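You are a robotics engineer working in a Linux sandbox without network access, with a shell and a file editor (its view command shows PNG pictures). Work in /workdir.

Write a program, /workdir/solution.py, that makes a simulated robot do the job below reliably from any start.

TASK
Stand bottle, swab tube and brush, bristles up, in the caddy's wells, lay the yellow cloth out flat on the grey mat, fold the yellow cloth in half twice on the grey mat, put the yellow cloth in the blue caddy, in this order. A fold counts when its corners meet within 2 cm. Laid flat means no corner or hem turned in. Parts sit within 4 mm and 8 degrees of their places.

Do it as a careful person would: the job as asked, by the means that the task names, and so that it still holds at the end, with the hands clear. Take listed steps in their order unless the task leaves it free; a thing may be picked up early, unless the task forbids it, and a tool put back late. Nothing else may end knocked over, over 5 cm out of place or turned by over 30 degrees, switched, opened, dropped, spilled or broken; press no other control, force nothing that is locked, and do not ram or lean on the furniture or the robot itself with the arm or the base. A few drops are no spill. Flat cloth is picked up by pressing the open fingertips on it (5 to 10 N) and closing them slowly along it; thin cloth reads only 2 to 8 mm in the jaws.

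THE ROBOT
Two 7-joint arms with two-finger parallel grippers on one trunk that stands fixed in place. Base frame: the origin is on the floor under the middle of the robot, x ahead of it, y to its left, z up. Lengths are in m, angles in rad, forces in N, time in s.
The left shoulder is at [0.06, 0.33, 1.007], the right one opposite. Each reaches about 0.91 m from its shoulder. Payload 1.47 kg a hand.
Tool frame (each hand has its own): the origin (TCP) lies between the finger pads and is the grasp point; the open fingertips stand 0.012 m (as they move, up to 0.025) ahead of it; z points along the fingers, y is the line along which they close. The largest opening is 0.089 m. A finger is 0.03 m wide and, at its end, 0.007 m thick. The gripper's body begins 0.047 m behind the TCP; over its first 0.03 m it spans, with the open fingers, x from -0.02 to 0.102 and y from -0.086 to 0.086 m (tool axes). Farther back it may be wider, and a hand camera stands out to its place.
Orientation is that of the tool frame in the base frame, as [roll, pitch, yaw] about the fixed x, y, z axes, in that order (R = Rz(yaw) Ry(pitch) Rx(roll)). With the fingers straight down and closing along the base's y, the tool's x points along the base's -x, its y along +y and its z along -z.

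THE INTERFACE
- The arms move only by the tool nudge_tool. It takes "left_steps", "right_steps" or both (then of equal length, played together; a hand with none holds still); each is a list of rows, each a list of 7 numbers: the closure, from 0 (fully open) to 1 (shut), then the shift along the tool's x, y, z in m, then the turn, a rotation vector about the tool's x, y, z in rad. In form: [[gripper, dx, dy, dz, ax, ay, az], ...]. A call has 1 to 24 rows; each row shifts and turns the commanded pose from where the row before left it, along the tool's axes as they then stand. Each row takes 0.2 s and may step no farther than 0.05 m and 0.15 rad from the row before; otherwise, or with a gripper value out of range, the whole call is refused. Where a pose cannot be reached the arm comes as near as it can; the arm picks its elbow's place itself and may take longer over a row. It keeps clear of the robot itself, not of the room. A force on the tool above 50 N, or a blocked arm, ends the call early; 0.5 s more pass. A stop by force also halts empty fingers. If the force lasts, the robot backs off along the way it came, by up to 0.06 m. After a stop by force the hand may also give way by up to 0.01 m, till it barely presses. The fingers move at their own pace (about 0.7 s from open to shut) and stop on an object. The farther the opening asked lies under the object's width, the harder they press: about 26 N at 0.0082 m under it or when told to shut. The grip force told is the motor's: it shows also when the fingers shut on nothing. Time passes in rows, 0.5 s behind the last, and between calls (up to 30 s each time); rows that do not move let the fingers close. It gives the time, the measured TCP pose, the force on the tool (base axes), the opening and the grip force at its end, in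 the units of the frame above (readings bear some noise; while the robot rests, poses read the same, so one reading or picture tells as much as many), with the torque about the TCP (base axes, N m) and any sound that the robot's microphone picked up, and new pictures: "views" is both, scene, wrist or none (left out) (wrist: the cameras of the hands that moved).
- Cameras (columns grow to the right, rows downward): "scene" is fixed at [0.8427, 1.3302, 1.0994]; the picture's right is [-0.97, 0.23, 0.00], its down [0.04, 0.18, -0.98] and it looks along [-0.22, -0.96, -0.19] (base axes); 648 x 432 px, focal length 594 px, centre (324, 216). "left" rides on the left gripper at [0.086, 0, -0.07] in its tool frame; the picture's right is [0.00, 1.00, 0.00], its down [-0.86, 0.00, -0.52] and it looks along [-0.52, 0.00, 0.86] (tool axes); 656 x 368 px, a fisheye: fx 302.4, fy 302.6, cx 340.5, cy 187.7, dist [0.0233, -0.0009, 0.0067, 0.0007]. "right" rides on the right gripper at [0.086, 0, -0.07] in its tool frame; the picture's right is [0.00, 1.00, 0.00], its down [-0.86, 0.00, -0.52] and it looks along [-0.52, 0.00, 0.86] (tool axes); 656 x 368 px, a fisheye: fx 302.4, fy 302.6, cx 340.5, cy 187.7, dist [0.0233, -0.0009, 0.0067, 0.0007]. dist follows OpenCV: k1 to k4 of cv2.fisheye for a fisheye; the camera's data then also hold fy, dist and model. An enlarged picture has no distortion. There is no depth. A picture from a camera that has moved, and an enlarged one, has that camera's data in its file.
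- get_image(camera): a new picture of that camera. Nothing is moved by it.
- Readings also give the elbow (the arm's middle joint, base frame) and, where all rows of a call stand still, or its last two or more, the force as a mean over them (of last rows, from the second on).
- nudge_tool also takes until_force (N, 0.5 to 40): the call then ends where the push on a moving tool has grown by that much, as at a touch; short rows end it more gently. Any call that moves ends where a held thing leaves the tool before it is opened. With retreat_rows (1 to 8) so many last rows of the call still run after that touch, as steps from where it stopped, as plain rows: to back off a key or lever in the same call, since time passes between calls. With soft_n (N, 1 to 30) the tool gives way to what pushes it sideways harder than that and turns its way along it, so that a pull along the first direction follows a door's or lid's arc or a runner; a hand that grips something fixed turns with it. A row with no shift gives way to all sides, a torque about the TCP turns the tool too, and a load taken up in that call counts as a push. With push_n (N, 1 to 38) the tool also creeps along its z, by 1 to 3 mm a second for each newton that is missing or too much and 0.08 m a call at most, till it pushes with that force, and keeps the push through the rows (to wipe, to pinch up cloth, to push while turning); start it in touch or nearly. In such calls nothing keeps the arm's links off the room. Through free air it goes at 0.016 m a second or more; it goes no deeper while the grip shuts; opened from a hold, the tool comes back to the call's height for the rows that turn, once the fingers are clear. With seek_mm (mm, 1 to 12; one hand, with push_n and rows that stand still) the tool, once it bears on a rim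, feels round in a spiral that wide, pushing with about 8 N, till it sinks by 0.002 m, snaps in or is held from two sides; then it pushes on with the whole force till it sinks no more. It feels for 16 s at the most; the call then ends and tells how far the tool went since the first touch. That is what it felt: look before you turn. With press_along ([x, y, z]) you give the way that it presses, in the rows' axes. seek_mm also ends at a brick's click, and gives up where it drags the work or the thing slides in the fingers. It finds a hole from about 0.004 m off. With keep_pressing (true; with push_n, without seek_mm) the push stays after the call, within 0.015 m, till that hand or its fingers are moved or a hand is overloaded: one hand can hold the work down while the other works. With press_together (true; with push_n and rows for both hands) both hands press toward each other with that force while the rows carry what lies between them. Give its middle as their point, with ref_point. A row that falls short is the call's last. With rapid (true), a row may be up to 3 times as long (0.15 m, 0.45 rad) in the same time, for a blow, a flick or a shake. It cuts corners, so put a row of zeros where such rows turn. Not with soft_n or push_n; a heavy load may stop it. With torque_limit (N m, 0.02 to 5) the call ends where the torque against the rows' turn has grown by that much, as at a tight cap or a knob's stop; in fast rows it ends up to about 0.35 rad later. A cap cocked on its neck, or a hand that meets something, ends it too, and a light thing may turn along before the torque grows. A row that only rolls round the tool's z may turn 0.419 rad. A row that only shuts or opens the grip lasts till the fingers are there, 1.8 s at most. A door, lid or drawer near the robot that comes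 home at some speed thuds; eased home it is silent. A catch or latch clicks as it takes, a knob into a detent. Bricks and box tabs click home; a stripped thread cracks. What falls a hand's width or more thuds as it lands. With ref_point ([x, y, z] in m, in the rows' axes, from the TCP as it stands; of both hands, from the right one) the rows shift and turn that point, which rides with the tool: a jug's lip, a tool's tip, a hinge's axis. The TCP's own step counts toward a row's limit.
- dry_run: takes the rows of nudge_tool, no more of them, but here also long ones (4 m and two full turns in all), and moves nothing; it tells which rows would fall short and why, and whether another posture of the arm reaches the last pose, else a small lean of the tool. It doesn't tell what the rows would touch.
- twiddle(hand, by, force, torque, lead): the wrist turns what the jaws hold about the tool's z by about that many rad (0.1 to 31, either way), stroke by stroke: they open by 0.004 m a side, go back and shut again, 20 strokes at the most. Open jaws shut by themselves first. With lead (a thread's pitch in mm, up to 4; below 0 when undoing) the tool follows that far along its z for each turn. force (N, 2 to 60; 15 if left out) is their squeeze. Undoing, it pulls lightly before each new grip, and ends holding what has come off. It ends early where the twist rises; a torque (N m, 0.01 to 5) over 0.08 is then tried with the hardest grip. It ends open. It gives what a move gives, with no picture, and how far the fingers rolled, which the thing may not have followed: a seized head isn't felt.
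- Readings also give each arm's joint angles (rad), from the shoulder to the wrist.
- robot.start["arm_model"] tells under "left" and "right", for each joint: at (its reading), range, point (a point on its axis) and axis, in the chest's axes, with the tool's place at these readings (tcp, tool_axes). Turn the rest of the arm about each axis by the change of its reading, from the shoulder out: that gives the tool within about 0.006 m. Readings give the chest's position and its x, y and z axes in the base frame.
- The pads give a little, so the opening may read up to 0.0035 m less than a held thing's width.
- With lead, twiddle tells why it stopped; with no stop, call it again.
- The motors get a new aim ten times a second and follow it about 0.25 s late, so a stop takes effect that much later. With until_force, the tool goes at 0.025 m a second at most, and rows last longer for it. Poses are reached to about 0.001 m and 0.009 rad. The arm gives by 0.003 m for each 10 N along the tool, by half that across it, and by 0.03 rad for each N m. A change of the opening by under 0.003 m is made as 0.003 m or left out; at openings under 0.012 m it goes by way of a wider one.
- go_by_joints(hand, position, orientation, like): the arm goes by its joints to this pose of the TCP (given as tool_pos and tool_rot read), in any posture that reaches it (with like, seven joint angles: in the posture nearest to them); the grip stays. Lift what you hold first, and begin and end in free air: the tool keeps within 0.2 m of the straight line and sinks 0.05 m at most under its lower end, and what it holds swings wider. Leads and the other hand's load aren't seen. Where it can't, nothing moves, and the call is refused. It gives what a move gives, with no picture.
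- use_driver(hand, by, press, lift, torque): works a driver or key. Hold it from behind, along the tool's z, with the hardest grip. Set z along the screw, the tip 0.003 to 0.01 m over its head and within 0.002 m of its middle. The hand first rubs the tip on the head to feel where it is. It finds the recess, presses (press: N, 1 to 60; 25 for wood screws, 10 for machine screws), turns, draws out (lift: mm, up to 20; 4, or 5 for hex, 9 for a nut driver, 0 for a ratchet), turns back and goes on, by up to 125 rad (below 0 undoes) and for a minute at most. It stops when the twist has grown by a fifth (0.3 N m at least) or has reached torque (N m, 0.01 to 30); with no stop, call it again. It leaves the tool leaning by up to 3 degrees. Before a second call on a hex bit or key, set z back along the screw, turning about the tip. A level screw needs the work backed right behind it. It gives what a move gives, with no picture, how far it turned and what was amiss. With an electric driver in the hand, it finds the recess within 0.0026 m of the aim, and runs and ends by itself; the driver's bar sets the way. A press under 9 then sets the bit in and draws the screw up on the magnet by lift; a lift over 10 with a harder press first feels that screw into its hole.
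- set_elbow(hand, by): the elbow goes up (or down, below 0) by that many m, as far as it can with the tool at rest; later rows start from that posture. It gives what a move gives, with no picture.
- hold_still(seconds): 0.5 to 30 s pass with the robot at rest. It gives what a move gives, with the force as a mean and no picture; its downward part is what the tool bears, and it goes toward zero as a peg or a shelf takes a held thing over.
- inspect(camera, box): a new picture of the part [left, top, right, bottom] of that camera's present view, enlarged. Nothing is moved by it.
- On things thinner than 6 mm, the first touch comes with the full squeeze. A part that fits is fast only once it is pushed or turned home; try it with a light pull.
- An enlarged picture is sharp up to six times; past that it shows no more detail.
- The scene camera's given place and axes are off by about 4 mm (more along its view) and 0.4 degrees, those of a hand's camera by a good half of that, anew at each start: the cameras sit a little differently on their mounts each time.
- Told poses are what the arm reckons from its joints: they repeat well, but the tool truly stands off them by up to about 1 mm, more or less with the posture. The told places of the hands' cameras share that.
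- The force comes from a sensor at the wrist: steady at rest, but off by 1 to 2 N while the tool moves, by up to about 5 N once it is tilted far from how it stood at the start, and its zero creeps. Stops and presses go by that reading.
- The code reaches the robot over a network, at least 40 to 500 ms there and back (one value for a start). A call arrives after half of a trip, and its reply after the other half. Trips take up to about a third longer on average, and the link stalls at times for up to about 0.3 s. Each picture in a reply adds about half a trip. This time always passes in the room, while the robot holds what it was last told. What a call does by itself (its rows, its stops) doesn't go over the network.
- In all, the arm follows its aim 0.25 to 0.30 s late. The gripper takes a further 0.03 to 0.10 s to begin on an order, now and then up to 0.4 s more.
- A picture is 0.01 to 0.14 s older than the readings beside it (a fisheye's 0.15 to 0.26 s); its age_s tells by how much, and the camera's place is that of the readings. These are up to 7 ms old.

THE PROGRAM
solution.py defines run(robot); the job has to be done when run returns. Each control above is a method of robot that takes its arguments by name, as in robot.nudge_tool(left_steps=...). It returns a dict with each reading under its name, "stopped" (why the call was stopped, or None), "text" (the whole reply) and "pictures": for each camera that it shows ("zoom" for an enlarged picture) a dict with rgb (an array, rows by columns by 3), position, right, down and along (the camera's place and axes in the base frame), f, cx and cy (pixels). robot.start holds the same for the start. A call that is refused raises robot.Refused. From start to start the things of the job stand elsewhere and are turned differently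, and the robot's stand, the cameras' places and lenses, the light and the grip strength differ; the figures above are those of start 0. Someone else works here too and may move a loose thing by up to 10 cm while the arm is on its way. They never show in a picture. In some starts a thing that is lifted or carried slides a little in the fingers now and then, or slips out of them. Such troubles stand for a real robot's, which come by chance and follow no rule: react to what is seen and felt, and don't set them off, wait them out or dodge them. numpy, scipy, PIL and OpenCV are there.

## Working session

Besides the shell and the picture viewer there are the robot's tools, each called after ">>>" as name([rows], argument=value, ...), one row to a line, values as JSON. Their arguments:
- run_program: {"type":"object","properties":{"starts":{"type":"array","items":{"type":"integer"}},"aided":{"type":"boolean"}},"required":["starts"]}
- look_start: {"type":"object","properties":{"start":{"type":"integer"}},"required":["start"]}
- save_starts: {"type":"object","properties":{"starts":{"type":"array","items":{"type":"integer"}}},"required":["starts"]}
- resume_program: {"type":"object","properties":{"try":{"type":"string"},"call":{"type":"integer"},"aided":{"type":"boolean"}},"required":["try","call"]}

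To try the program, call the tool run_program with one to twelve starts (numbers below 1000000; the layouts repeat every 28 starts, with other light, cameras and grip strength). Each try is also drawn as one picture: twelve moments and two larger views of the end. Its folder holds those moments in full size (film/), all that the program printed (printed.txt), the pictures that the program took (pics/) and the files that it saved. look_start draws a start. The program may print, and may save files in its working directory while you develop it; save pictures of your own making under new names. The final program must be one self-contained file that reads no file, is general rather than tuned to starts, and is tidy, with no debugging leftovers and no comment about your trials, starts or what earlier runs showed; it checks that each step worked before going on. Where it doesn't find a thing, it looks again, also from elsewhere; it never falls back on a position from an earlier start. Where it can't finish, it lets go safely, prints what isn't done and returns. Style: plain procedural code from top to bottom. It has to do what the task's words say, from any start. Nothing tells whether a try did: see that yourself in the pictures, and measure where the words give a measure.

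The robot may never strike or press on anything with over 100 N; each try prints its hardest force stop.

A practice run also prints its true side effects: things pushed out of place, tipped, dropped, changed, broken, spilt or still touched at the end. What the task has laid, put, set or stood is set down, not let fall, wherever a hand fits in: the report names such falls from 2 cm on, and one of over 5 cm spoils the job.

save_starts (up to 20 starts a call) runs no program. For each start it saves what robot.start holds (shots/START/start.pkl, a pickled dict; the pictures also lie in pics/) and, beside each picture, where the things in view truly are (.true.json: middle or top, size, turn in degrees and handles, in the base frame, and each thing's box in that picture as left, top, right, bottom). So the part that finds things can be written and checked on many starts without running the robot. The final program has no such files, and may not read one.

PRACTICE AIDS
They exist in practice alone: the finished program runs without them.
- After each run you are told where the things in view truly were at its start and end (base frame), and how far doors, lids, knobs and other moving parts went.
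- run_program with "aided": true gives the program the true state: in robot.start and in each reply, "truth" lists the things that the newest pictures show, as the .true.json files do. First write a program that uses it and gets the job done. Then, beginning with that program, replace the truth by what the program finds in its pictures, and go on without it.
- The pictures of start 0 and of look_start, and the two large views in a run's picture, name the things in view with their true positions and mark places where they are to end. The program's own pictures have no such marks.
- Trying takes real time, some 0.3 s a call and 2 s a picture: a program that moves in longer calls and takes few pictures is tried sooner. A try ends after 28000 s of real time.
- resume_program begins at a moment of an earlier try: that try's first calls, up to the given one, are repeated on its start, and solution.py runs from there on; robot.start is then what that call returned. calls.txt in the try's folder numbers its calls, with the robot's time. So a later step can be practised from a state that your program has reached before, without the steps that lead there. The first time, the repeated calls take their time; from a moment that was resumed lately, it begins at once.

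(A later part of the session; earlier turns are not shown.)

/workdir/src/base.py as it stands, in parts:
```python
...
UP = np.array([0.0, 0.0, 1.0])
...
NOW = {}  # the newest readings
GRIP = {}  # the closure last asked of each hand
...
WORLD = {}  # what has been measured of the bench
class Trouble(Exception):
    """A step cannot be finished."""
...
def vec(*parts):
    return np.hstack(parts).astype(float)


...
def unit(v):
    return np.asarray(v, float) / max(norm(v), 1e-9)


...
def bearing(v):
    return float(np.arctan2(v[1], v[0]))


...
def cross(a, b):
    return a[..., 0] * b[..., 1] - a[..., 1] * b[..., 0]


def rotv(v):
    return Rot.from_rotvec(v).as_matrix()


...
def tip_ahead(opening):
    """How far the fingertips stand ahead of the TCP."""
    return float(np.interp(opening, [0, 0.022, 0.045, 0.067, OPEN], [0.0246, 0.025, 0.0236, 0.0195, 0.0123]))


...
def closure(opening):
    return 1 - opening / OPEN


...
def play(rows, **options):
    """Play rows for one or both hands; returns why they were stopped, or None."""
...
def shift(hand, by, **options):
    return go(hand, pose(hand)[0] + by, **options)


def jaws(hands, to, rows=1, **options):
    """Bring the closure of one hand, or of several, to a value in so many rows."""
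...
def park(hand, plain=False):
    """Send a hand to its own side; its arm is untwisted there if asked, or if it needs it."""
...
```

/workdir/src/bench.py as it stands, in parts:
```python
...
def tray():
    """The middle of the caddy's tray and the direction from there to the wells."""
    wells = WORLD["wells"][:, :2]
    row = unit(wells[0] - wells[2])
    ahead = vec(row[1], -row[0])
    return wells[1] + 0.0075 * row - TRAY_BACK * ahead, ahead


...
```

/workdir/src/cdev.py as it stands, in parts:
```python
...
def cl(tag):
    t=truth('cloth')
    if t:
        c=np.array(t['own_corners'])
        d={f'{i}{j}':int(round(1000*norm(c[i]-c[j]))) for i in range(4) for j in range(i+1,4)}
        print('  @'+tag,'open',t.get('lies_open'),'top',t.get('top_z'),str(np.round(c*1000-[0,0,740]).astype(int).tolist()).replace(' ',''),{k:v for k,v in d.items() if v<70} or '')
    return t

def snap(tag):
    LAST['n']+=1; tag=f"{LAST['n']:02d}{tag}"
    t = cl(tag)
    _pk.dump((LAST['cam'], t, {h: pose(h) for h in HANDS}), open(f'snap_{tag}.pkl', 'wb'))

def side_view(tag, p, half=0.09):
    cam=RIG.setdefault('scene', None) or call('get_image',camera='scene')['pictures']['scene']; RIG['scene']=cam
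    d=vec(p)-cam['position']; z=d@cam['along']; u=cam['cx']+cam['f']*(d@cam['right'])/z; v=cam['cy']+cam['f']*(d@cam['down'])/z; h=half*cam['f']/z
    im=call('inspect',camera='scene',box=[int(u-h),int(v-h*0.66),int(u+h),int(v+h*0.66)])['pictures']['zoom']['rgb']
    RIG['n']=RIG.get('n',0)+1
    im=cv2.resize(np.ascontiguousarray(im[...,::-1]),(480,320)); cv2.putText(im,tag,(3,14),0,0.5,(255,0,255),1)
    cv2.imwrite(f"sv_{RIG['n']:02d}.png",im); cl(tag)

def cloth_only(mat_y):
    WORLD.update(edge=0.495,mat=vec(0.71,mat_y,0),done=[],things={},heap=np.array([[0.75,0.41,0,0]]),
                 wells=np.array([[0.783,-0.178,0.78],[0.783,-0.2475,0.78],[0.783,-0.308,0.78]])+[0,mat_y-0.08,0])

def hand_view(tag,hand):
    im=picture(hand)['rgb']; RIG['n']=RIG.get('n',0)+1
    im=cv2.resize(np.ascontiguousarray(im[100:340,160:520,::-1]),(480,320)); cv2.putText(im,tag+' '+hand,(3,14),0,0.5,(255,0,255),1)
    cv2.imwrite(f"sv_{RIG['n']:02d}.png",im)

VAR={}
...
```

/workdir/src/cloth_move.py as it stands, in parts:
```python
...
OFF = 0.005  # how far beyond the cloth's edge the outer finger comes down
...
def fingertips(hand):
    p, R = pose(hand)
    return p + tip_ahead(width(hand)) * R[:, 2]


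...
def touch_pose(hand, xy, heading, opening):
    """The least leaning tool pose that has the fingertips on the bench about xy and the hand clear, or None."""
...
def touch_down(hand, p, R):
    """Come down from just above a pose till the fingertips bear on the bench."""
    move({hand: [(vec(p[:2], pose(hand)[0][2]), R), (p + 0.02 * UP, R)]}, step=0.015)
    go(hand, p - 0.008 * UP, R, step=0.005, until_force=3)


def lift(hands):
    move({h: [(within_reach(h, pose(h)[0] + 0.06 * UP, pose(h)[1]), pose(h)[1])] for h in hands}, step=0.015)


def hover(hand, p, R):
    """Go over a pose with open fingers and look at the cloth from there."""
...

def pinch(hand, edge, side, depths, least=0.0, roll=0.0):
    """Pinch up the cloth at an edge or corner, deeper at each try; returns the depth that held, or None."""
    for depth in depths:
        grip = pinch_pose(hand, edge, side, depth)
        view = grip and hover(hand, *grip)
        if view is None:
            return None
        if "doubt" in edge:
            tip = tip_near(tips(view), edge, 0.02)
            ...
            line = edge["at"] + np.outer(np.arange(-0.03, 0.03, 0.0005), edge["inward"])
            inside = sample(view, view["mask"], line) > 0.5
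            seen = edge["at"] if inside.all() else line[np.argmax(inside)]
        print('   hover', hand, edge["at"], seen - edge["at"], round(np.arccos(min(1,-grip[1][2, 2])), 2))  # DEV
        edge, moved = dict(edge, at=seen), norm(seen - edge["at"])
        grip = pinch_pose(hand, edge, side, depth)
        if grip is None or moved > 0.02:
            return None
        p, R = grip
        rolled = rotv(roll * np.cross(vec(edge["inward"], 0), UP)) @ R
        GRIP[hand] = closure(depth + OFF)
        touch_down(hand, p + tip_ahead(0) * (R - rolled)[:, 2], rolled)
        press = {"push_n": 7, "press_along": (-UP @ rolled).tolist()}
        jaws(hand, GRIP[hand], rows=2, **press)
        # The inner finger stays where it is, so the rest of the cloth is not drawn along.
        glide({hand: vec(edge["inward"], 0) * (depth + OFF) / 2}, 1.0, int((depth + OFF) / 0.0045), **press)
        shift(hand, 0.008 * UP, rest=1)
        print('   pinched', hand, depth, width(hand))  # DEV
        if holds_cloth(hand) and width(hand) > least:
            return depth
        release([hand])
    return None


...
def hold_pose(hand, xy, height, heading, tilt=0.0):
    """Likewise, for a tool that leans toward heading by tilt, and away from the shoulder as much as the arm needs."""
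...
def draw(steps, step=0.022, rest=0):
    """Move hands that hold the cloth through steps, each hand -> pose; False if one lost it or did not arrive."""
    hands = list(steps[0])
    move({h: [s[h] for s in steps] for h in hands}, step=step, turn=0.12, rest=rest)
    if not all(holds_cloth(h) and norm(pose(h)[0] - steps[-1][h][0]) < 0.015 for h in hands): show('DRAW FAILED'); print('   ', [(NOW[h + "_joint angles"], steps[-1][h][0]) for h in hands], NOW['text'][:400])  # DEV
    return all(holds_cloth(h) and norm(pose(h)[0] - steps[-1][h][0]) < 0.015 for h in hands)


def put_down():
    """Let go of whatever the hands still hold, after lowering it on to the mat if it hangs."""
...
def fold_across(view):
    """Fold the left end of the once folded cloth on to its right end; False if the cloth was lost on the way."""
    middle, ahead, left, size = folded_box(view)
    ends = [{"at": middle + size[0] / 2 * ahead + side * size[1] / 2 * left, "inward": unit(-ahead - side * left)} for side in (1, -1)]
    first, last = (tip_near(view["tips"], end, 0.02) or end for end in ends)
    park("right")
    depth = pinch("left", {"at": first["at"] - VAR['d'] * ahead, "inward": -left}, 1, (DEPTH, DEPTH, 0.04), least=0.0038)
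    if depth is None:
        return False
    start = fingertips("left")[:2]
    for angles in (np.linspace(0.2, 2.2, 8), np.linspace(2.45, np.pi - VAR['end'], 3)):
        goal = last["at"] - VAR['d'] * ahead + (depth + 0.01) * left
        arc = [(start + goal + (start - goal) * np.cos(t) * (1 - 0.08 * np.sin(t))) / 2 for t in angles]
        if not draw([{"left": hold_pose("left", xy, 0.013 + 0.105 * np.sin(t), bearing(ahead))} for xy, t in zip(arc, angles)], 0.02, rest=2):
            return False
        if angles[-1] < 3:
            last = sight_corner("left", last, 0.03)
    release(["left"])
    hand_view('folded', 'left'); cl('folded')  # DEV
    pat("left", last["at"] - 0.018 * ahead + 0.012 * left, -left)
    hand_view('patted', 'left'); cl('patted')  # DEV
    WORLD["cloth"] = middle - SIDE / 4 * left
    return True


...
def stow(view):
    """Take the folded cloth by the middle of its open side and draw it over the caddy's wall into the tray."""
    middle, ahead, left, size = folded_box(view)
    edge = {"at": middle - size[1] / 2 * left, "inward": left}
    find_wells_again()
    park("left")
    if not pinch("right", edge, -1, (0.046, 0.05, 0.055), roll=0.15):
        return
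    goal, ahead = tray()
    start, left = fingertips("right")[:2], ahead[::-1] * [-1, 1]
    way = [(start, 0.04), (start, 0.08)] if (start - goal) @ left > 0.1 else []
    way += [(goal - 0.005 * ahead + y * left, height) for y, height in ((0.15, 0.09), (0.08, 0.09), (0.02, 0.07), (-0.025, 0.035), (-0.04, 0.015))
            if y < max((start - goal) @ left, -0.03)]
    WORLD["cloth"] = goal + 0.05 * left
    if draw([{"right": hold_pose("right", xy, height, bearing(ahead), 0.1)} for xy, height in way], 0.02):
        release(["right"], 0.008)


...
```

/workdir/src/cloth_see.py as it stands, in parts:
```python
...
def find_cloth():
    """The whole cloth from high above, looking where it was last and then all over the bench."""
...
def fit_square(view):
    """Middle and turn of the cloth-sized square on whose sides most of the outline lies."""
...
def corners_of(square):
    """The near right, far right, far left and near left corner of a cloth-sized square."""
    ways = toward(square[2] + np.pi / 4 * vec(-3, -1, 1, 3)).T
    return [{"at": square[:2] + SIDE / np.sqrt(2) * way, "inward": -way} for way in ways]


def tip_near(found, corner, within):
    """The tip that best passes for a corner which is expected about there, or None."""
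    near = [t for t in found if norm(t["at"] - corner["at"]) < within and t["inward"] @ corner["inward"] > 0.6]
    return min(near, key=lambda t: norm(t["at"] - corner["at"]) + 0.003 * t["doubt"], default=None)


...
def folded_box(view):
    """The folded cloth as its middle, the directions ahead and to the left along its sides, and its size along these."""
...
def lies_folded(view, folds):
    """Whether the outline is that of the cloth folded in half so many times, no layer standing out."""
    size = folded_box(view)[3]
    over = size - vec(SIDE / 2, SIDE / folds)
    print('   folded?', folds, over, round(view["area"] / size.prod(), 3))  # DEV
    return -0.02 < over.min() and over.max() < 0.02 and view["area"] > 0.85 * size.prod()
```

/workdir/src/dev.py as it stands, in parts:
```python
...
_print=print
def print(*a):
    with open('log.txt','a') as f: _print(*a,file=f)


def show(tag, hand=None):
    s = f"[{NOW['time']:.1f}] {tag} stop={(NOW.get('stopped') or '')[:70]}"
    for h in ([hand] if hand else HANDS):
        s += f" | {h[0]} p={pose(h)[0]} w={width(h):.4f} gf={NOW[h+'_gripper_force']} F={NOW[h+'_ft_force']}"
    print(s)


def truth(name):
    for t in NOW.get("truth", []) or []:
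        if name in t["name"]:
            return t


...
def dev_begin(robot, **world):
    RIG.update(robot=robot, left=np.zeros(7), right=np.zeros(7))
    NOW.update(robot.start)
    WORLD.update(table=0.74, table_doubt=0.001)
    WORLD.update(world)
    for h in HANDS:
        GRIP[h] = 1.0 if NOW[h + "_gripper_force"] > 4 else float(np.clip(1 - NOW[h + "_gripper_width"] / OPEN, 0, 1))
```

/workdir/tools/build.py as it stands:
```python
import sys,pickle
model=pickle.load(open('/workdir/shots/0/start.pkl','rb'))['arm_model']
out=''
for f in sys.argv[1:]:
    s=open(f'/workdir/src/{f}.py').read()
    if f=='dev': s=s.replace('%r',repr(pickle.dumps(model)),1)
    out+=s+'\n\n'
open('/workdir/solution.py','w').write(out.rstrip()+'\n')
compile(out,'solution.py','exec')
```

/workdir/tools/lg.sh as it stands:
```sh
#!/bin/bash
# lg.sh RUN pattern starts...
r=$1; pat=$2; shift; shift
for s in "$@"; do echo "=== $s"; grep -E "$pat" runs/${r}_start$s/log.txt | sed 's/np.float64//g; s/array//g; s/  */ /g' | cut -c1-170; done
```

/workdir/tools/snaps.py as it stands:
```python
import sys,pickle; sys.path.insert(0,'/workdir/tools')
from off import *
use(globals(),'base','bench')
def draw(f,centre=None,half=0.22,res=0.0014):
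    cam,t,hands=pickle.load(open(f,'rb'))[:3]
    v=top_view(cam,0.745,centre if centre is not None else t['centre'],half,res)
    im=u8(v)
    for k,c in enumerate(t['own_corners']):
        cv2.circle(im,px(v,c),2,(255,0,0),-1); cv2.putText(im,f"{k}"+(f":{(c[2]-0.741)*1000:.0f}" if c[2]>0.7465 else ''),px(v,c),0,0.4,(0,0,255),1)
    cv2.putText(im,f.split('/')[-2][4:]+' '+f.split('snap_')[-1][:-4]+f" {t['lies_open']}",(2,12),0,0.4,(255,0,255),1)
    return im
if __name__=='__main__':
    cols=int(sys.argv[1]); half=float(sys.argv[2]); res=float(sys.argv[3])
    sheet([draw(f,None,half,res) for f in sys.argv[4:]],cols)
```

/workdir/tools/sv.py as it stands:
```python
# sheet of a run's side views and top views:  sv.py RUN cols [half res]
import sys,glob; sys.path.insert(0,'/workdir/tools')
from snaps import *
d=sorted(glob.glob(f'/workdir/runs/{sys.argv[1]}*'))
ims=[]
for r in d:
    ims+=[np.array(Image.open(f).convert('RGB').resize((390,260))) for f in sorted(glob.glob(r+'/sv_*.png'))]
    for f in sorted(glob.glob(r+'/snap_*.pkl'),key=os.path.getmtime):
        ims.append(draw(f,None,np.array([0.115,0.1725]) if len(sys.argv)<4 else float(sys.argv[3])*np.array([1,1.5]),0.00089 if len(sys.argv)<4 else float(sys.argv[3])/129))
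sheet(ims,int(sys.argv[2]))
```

```bash
cd /workdir && for s in 4 9 13 14 19; do t=$(grep -E "ridge" runs/044_start$s/log.txt | sed 's/\[\([0-9.]*\)\].*/\1/'); echo "== $s ridge $t"; awk -v t=$t '$2>t && $4=="get_image"{print; n++; if(n>1) exit}' runs/044_start$s/calls.txt; done
cp src/cloth_move.py src/old_cloth_move3.py
python3 - <<'E'
s=open('/workdir/src/cloth_move.py').read()
old=s[s.index('        p, R = grip\n        rolled = rotv(roll'):s.index("        shift(hand, 0.008 * UP, rest=1)")]
new='''        nip(hand, *grip, edge["inward"], depth + OFF, thick)
'''
s=s.replace(old,new)
s=s.replace('def pinch(hand, edge, side, depths, least=0.0, roll=0.0):','''def nip(hand, p, R, inward, opening, thick):
    """Press the fingertips down about an edge and push it toward the inner finger, which stays where it is.

    The tool rolls as it closes, so that the outer finger stays on the mat while the inner one stands on layers so thick.
    """
    inward, steps = vec(inward, 0), np.linspace(opening, 0, int(opening / 0.0045) + 1)
    anchor = p + tip_ahead(opening) * R[:, 2] + opening / 2 * inward
    poses = []
    for gap in steps:
        roll = rotv(thick / (max(gap, VAR['gap']) + 0.007) * np.cross(inward, UP))
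        poses.append((anchor - roll @ (gap / 2 * inward + tip_ahead(opening) * R[:, 2]), roll @ R))
    GRIP[hand] = closure(opening)
    touch_down(hand, *poses[0])
    press = {"push_n": VAR['F'], "press_along": (-UP @ poses[0][1]).tolist()}
    jaws(hand, GRIP[hand], rows=2, **press)
    show('pressed', hand); print('    moment', NOW[hand + '_moment'], 'inward', inward, 'tipz', fingertips(hand)[2])  # DEV
    rows = [[closure(gap), *((p1 - p0) @ R0), *Rot.from_matrix(R0.T @ R1).as_rotvec()] for gap, (p0, R0), (p1, R1) in zip(steps[1:], poses, poses[1:])]
    GRIP[hand] = 1.0
    play({hand: rows}, **press)
    show('nipped', hand); print('    moment', NOW[hand + '_moment'], 'tipz', fingertips(hand)[2])  # DEV


def pinch(hand, edge, side, depths, least=0.0, thick=0.0):''')
s=s.replace("least=0.0038)","least=0.0038, thick=VAR['t2'])").replace("roll=0.15):","thick=VAR['t4']):")
open('/workdir/src/cloth_move.py','w').write(s)
E
cat > src/c12.py <<'E'
def state():
    view = find_cloth(); snap('o'); square = fit_square(view)
    return view, square, [tip_near(view["tips"], corner, 0.07) for corner in corners_of(square)]

def stow_corner(view):
    middle, ahead, left, size = folded_box(view)
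    inward = unit(ahead - left)
    corner = middle - size[0] / 2 * ahead + size[1] / 2 * left
    park('left')
    hand, opening = 'right', 0.078
    grip = touch_pose(hand, corner + 0.02 * inward, bearing(inward), opening)
    hover(hand, *grip); snap('h')
    GRIP[hand] = closure(opening)
    touch_down(hand, *grip)
    jaws(hand, GRIP[hand], rows=2, push_n=6); show('pressed', hand)
    jaws(hand, 1.0, rows=14, push_n=6); show('nipped', hand)
    hand_view('nipped', hand); cl('nipped')
    start = fingertips(hand)[:2]
    goal, ahead = tray(); left = ahead[::-1] * [-1, 1]
    inward = unit(ahead - left); L = 0.19
    end = goal - (0.105 - 0.025) * inward
    def at(xy, h, tilt=0.0): return {hand: hold_pose(hand, xy, h, bearing(inward), tilt)}
    draw([at(start + 0.02 * inward, 0.06), at(start + 0.08 * inward, 0.15), at(start + 0.12 * inward, 0.245)], 0.02, rest=2)
    side_view('up', vec(start, 0.85), 0.2)
    far = end + 0.15 * inward
    draw([at(far, 0.245), at(far, 0.19)], 0.02, rest=2); side_view('in', vec(far, 0.85), 0.2)
    draw([at(end + 0.10 * inward, 0.13), at(end + 0.04 * inward, 0.06), at(end, 0.018)], 0.02, rest=2); hand_view('down', hand); cl('down')
    jaws(hand, closure(0.04), rows=4); lift([hand])
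    WORLD['cloth'] = goal

def run(robot):
    dev_begin(robot); t0=_tm.time()
    c=np.array(truth('cloth')['own_corners']) if truth('cloth') else None
    my=0.13 if c[:,1].mean()>0.11 else 0.08
    cloth_only(my); WORLD.update(heap=np.zeros((0,4)), cloth=c[:,:2].mean(0)-[0.07,0])
    VAR.update(h=0.018,d=0.074,end=0.0,t2=0.0024,t4=0.0046,gap=0.012,F=7)
    try:
        view,square,corners=state()
        if not lies_folded(view,1) or not fold_across(view): raise Trouble('fold 2')
        view,square,corners=state()
        if not lies_folded(view,2): raise Trouble('no packet')
        if robot.start['time']>230: stow_corner(view)
        else: stow(view)
        put_down(); hand_view('stowed','right')
        view,square,corners=state(); lies_folded(view,2)
    except Trouble as e:
        _print('TROUBLE',e)
    print('real',_tm.time()-t0)
E
python3 tools/build.py base bench items cloth_see cloth_move dev cdev c12
```

```text
== 4 ridge 174.1
91 191.7 s get_image
94 197.8 s get_image
== 9 ridge 191.7
91 209.9 s get_image
94 216.6 s get_image
== 13 ridge 261.2
129 278.6 s get_image
132 284.8 s get_image
== 14 ridge 199.3
90 218.3 s get_image
93 225.5 s get_image
== 19 ridge 219.7
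112 237.5 s get_image
115 244.0 s get_image
```

>>> resume_program(try="044_start4", call=91, aided=true)

```text
start 4: the program ran to its end; ended at 264 s after 48 calls; force stops 0; side effects: none; picture: runs/045_start4/film.png
truly, at the start (base frame, m): flux cleaner bottle middle [0.729, 0.504, 0.79], turned -151.0 degrees; swab tube middle [0.619, 0.492, 0.784], turned -99.0 degrees; flux brush middle [0.56, 0.463, 0.747], turned -179.0 degrees; yellow cloth middle [0.768, 0.396, 0.759], its own corners [[0.775, 0.434, 0.741], [0.858, 0.356, 0.741], [0.829, 0.346, 0.753], [0.631, 0.418, 0.741]], 32% lying open; grey mat top [0.71, 0.08, 0.742], turned -90.0 degrees; blue caddy top [0.647, -0.24, 0.744], turned -90.0 degrees; blue caddy middle [0.675, -0.24, 0.76], turned -90.0 degrees
truly, at the end (base frame, m): flux cleaner bottle middle [0.729, 0.504, 0.79], turned -151.0 degrees; swab tube middle [0.619, 0.492, 0.784], turned -99.0 degrees; flux brush middle [0.56, 0.463, 0.747], turned -179.0 degrees; yellow cloth middle [0.648, -0.233, 0.751], its own corners [[0.709, -0.329, 0.745], [0.692, -0.267, 0.745], [0.751, -0.205, 0.751], [0.677, -0.225, 0.755]], 30% lying open; grey mat top [0.71, 0.08, 0.742], turned -90.0 degrees; blue caddy top [0.647, -0.24, 0.744], turned -90.0 degrees; blue caddy middle [0.675, -0.24, 0.76], turned -90.0 degrees
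```

>>> resume_program(try="044_start19", call=112, aided=true)

```text
start 19: the program ran to its end; ended at 317 s after 43 calls; force stops 0; side effects: none; picture: runs/046_start19/film.png
truly, at the start (base frame, m): flux cleaner bottle middle [0.567, 0.319, 0.79], turned -39.0 degrees; swab tube middle [0.614, 0.52, 0.784], turned -151.0 degrees; flux brush middle [0.562, 0.501, 0.747], turned 175.0 degrees; yellow cloth middle [0.752, 0.379, 0.758], its own corners [[0.773, 0.412, 0.741], [0.834, 0.347, 0.742], [0.796, 0.315, 0.759], [0.623, 0.445, 0.741]], 31% lying open; grey mat top [0.71, 0.08, 0.742], turned -90.0 degrees; blue caddy top [0.647, -0.24, 0.744], turned -90.0 degrees; blue caddy middle [0.675, -0.24, 0.76], turned -90.0 degrees
truly, at the end (base frame, m): flux cleaner bottle middle [0.567, 0.319, 0.79], turned -39.0 degrees; swab tube middle [0.614, 0.52, 0.784], turned -151.0 degrees; flux brush middle [0.562, 0.501, 0.747], turned 175.0 degrees; yellow cloth middle [0.641, -0.242, 0.758], its own corners [[0.699, -0.32, 0.764], [0.703, -0.304, 0.745], [0.703, -0.29, 0.745], [0.693, -0.315, 0.762]], 21% lying open; grey mat top [0.71, 0.08, 0.742], turned -90.0 degrees; blue caddy top [0.647, -0.24, 0.744], turned -90.0 degrees; blue caddy middle [0.675, -0.24, 0.76], turned -90.0 degrees
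```

```bash
cd /workdir; ls -ld --time-style=full-iso runs/04[5-9]*; for d in runs/04[5-6]*; do echo == $d; cut -c1-190 $d/log.txt; done
```

```text
drwxr-xr-x 4 agent agent 4096 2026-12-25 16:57:28.596410959 +0000 runs/045_start4
drwxr-xr-x 4 agent agent 4096 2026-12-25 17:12:20.212448566 +0000 runs/046_start19
== runs/045_start4
  @01o open 0.52 top 0.755 [[728,235,7],[730,-61,6],[724,-66,7],[725,230,3]] {'03': 7, '12': 8}
   folded? 1 [0.0003 0.0029] 0.974
park right [0.464, -0.517, -0.545, 2.578, -0.442, 0.501, 0.237]
   hover left [0.6565 0.2368] [ 0. -0.] 0.0
[203.2] pressed stop= | l p=[0.657  0.2236 0.7677] w=0.0384 gf=1.0 F=[-1.4, -0.3, 5.9]
    moment [0.11, 0.08, -0.01] inward [ 0.005 -1.     0.   ] tipz 0.7437290198849732
[205.4] nipped stop= | l p=[0.6584 0.2095 0.7683] w=0.0036 gf=21.2 F=[-0.3, 2.7, 6.8]
    moment [0.04, -0.09, 0.01] tipz 0.7438385052061958
   pinched left 0.033 0.0036
   hover left [0.6565 0.2368] [ 0.    -0.009] 0.0
[214.7] pressed stop= | l p=[0.6569 0.2152 0.7675] w=0.0380 gf=1.4 F=[-4.6, 0.8, 8.5]
    moment [0.17, 0.09, 0.05] inward [ 0.005 -1.     0.   ] tipz 0.7435047032614233
[216.8] nipped stop= | l p=[0.6589 0.2007 0.7684] w=0.0076 gf=7.0 F=[-0.1, 2.5, 4.9]
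    moment [-0.02, -0.07, 0.01] tipz 0.7438475905244804
   pinched left 0.033 0.0053
  @02s open 0.27 top 0.857 [[708,59,117],[730,-57,6],[724,-63,7],[688,67,103]] {'03': 26, '12': 9}
   sight left [ 0.7288 -0.0645] (array([ 0.7219, -0.062 ]), 2.2)
  @folded open 0.26 top 0.779 [[716,-83,12],[730,-57,6],[724,-63,7],[694,8,39]] {'01': 30, '02': 22, '12': 9}
  @patted open 0.26 top 0.778 [[715,-83,12],[730,-57,6],[724,-63,7],[694,9,38]] {'01': 31, '02': 22, '12': 9}
park left [0.134, -0.365, -0.545, 2.47, 0.077, 0.485, -0.49]
  @03o open 0.26 top 0.778 [[715,-83,12],[730,-57,6],[724,-63,7],[694,9,38]] {'01': 31, '02': 22, '12': 9}
   folded? 2 [0.0047 0.0135] 0.872
caddy box [ 0.677 -0.239] [1. 0.] 0.273 0.21899999999999997
park left [0.131, -0.365, -0.539, 2.47, 0.073, 0.483, -0.485]
   hover right [ 0.6537 -0.0799] [0.0004 0.013 ] 0.0
[248.9] pressed stop= | r p=[ 0.6548 -0.0476  0.7665] w=0.0512 gf=1.5 F=[-1.4, 0.6, 4.8]
    moment [0.0, -0.02, 0.02] inward [0.0331 0.9995 0.    ] tipz 0.7441319642921426
[251.7] nipped stop= | r p=[ 0.6578 -0.029   0.7702] w=0.0067 gf=9.4 F=[0.2, -2.6, 6.2]
    moment [-0.02, -0.02, 0.01] tipz 0.7461727302136155
   pinched right 0.046 0.0044
  @04o open 0.3 top 0.776 [[709,-329,5],[692,-267,5],[751,-205,11],[677,-225,15]] {'01': 64, '13': 46}
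   folded? 2 [0.0309 0.0394] 0.714
real 288.3106231689453
== runs/046_start19
  @01o open 0.52 top 0.751 [[731,232,11],[730,-65,7],[728,-67,7],[729,230,8]] {'03': 4, '12': 3}
   folded? 1 [0.0022 0.006 ] 0.982
park right [0.524, -0.539, -0.604, 2.58, -0.508, 0.511, 0.286]
   hover left [0.6628 0.2371] [ 0.     -0.0045] 0.0
[250.0] pressed stop= | l p=[0.6627 0.2202 0.7668] w=0.0380 gf=1.4 F=[-5.1, 0.8, 8.8]
    moment [0.18, 0.05, 0.06] inward [ 0. -1.  0.] tipz 0.7428046552707499
[252.3] nipped stop= | l p=[0.6645 0.205  0.7672] w=0.0060 gf=8.5 F=[-0.2, 2.2, 5.4]
    moment [0.02, -0.06, 0.0] tipz 0.7426764629742532
   pinched left 0.033 0.006
  @02s open 0.27 top 0.861 [[722,42,121],[730,-61,7],[727,-63,7],[713,42,120]] {'03': 9, '12': 4}
   sight left [ 0.732  -0.0679] (array([ 0.7292, -0.0612]), 1.3)
  @folded open 0.27 top 0.763 [[715,-76,9],[730,-61,7],[728,-63,7],[713,-69,10]] {'01': 21, '02': 18, '03': 7, '12': 3, '13': 19, '23': 16}
  @patted open 0.27 top 0.763 [[715,-76,9],[730,-61,7],[728,-63,6],[714,-70,10]] {'01': 21, '02': 19, '03': 6, '12': 3, '13': 19, '23': 16}
park left [0.12, -0.351, -0.531, 2.457, 0.103, 0.496, -0.511]
  @03o open 0.27 top 0.763 [[715,-76,9],[730,-61,7],[728,-63,6],[714,-70,10]] {'01': 21, '02': 19, '03': 6, '12': 3, '13': 19, '23': 16}
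   folded? 2 [0.0101 0.0057] 0.956
park left [0.119, -0.349, -0.527, 2.457, 0.099, 0.496, -0.508]
  @04h open 0.27 top 0.763 [[715,-76,9],[730,-61,7],[728,-63,6],[714,-70,10]] {'01': 21, '02': 19, '03': 6, '12': 3, '13': 19, '23': 16}
[285.1] pressed stop= | r p=[0.5999 0.0765 0.7584] w=0.0780 gf=1.9 F=[-0.2, -1.3, 5.4]
[295.8] nipped stop= | r p=[0.5996 0.0764 0.7668] w=0.0056 gf=4.2 F=[-0.9, -1.7, 5.2]
  @nipped open 0.24 top 0.774 [[707,-74,12],[724,-61,6],[723,-63,6],[708,-64,11]] {'01': 22, '02': 20, '03': 10, '12': 2, '13': 17, '23': 16}
  @up open 0.11 top 1.017 [[726,-48,102],[720,-28,95],[718,-15,90],[731,-49,116]] {'01': 22, '02': 36, '03': 15, '12': 14, '13': 32, '23': 45}
  @in open 0.11 top 0.961 [[739,-334,46],[733,-316,38],[728,-300,33],[741,-335,59]] {'01': 21, '02': 38, '03': 13, '12': 17, '13': 29, '23': 45}
  @down open 0.2 top 0.797 [[698,-320,25],[703,-304,5],[703,-290,5],[692,-316,24]] {'01': 26, '02': 36, '03': 7, '12': 14, '13': 25, '23': 34}
  @05o open 0.21 top 0.786 [[699,-320,24],[703,-304,5],[703,-290,5],[693,-315,22]] {'01': 25, '02': 36, '03': 8, '12': 14, '13': 23, '23': 32}
   folded? 2 [-0.0073  0.0005] 0.874
real 273.04369592666626
```

```bash
cd /workdir && python3 tools/sv.py "04[56]" 5 && ls runs/045_start4/pics | head -30
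```

```text
117_right.json
117_right.png
119_right.json
119_right.png
123_left.json
123_left.png
133_left.json
133_left.png
141_left.json
141_left.png
145_left.json
145_left.png
151_left.json
151_left.png
154_right.json
154_right.png
156_right.json
156_right.png
159_right.json
159_right.png
169_right.json
169_right.png
171_right.json
171_right.png
```

View /workdir/out/t.jpg

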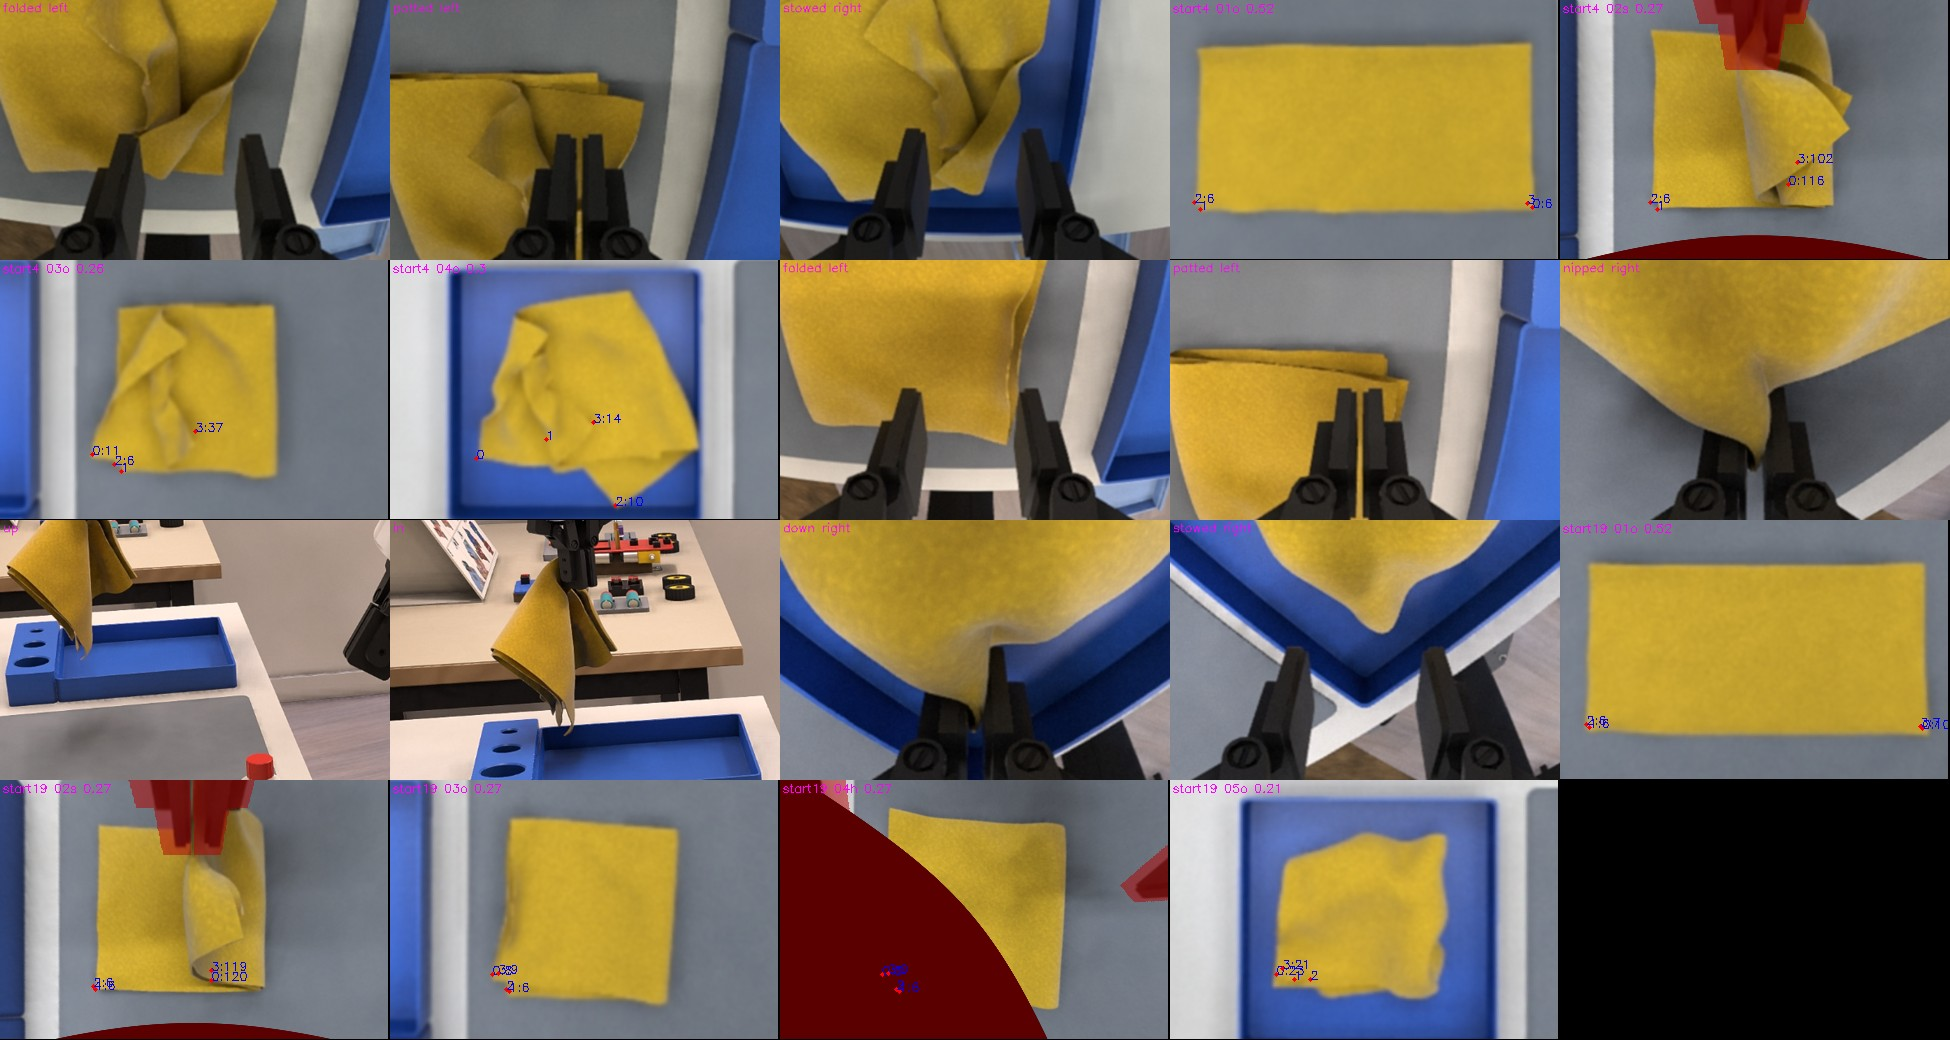

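```bash
cd /workdir && python3 tools/snaps.py 7 0.22 0.0016 $(for s in 5 11 26 27; do ls runs/044_start$s/snap_*.pkl | head -7; done); tools/lg.sh 044 "first|kite|pair|pinched" 5 11 26 27
```

```text
=== 5
 first [0.6301 0.4263] 2.4
 pinched left 0.036000000000000004 0.0023
 kite [(([0.7841, 0.0418]), 0.251, 7.1)]
 pinched right 0.036000000000000004 0.0055
 first [0.6283 0.1226] 0.9
 pinched left 0.036000000000000004 0.002
 kite []
 kite [(([0.7635, 0.0045]), 0.285, 2.8)]
 pinched right 0.036000000000000004 0.0027
=== 11
 first [0.7595 0.29 ] 5.1
 pinched left 0.036000000000000004 0.0024
 kite []
 kite [(([0.6461, 0.0841]), 0.226, 5.4)]
 pinched right 0.036000000000000004 0.0032
 pair [0.7496 0.1792] [ 0.6797 -0.1042] 0.9 0.8 True
=== 26
 first [0.5874 0.4594] 2.5
 pinched left 0.036000000000000004 0.0027
 kite [(([0.5937, 0.1233]), 0.223, 1.2), (([0.6728, 0.0472]), 0.255, 12.0), (([0.8063, 0.0303]), 0.273, 2.9)]
 pinched right 0.036000000000000004 0.0025
 first [0.5761 0.0779] 1.5
 pinched left 0.036000000000000004 0.0025
 kite []
 kite [(([0.775 , 0.0138]), 0.283, 3.7)]
 pinched right 0.036000000000000004 0.0027
=== 27
 first [0.6328 0.4821] 2.3
 pinched left 0.036000000000000004 0.0027
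 kite [(([0.8016, 0.0672]), 0.278, 5.3)]
 pinched right 0.036000000000000004 0.0035
 first [0.6187 0.1529] 0.6
 pinched left 0.036000000000000004 0.002
 kite []
 kite []
 kite []
```

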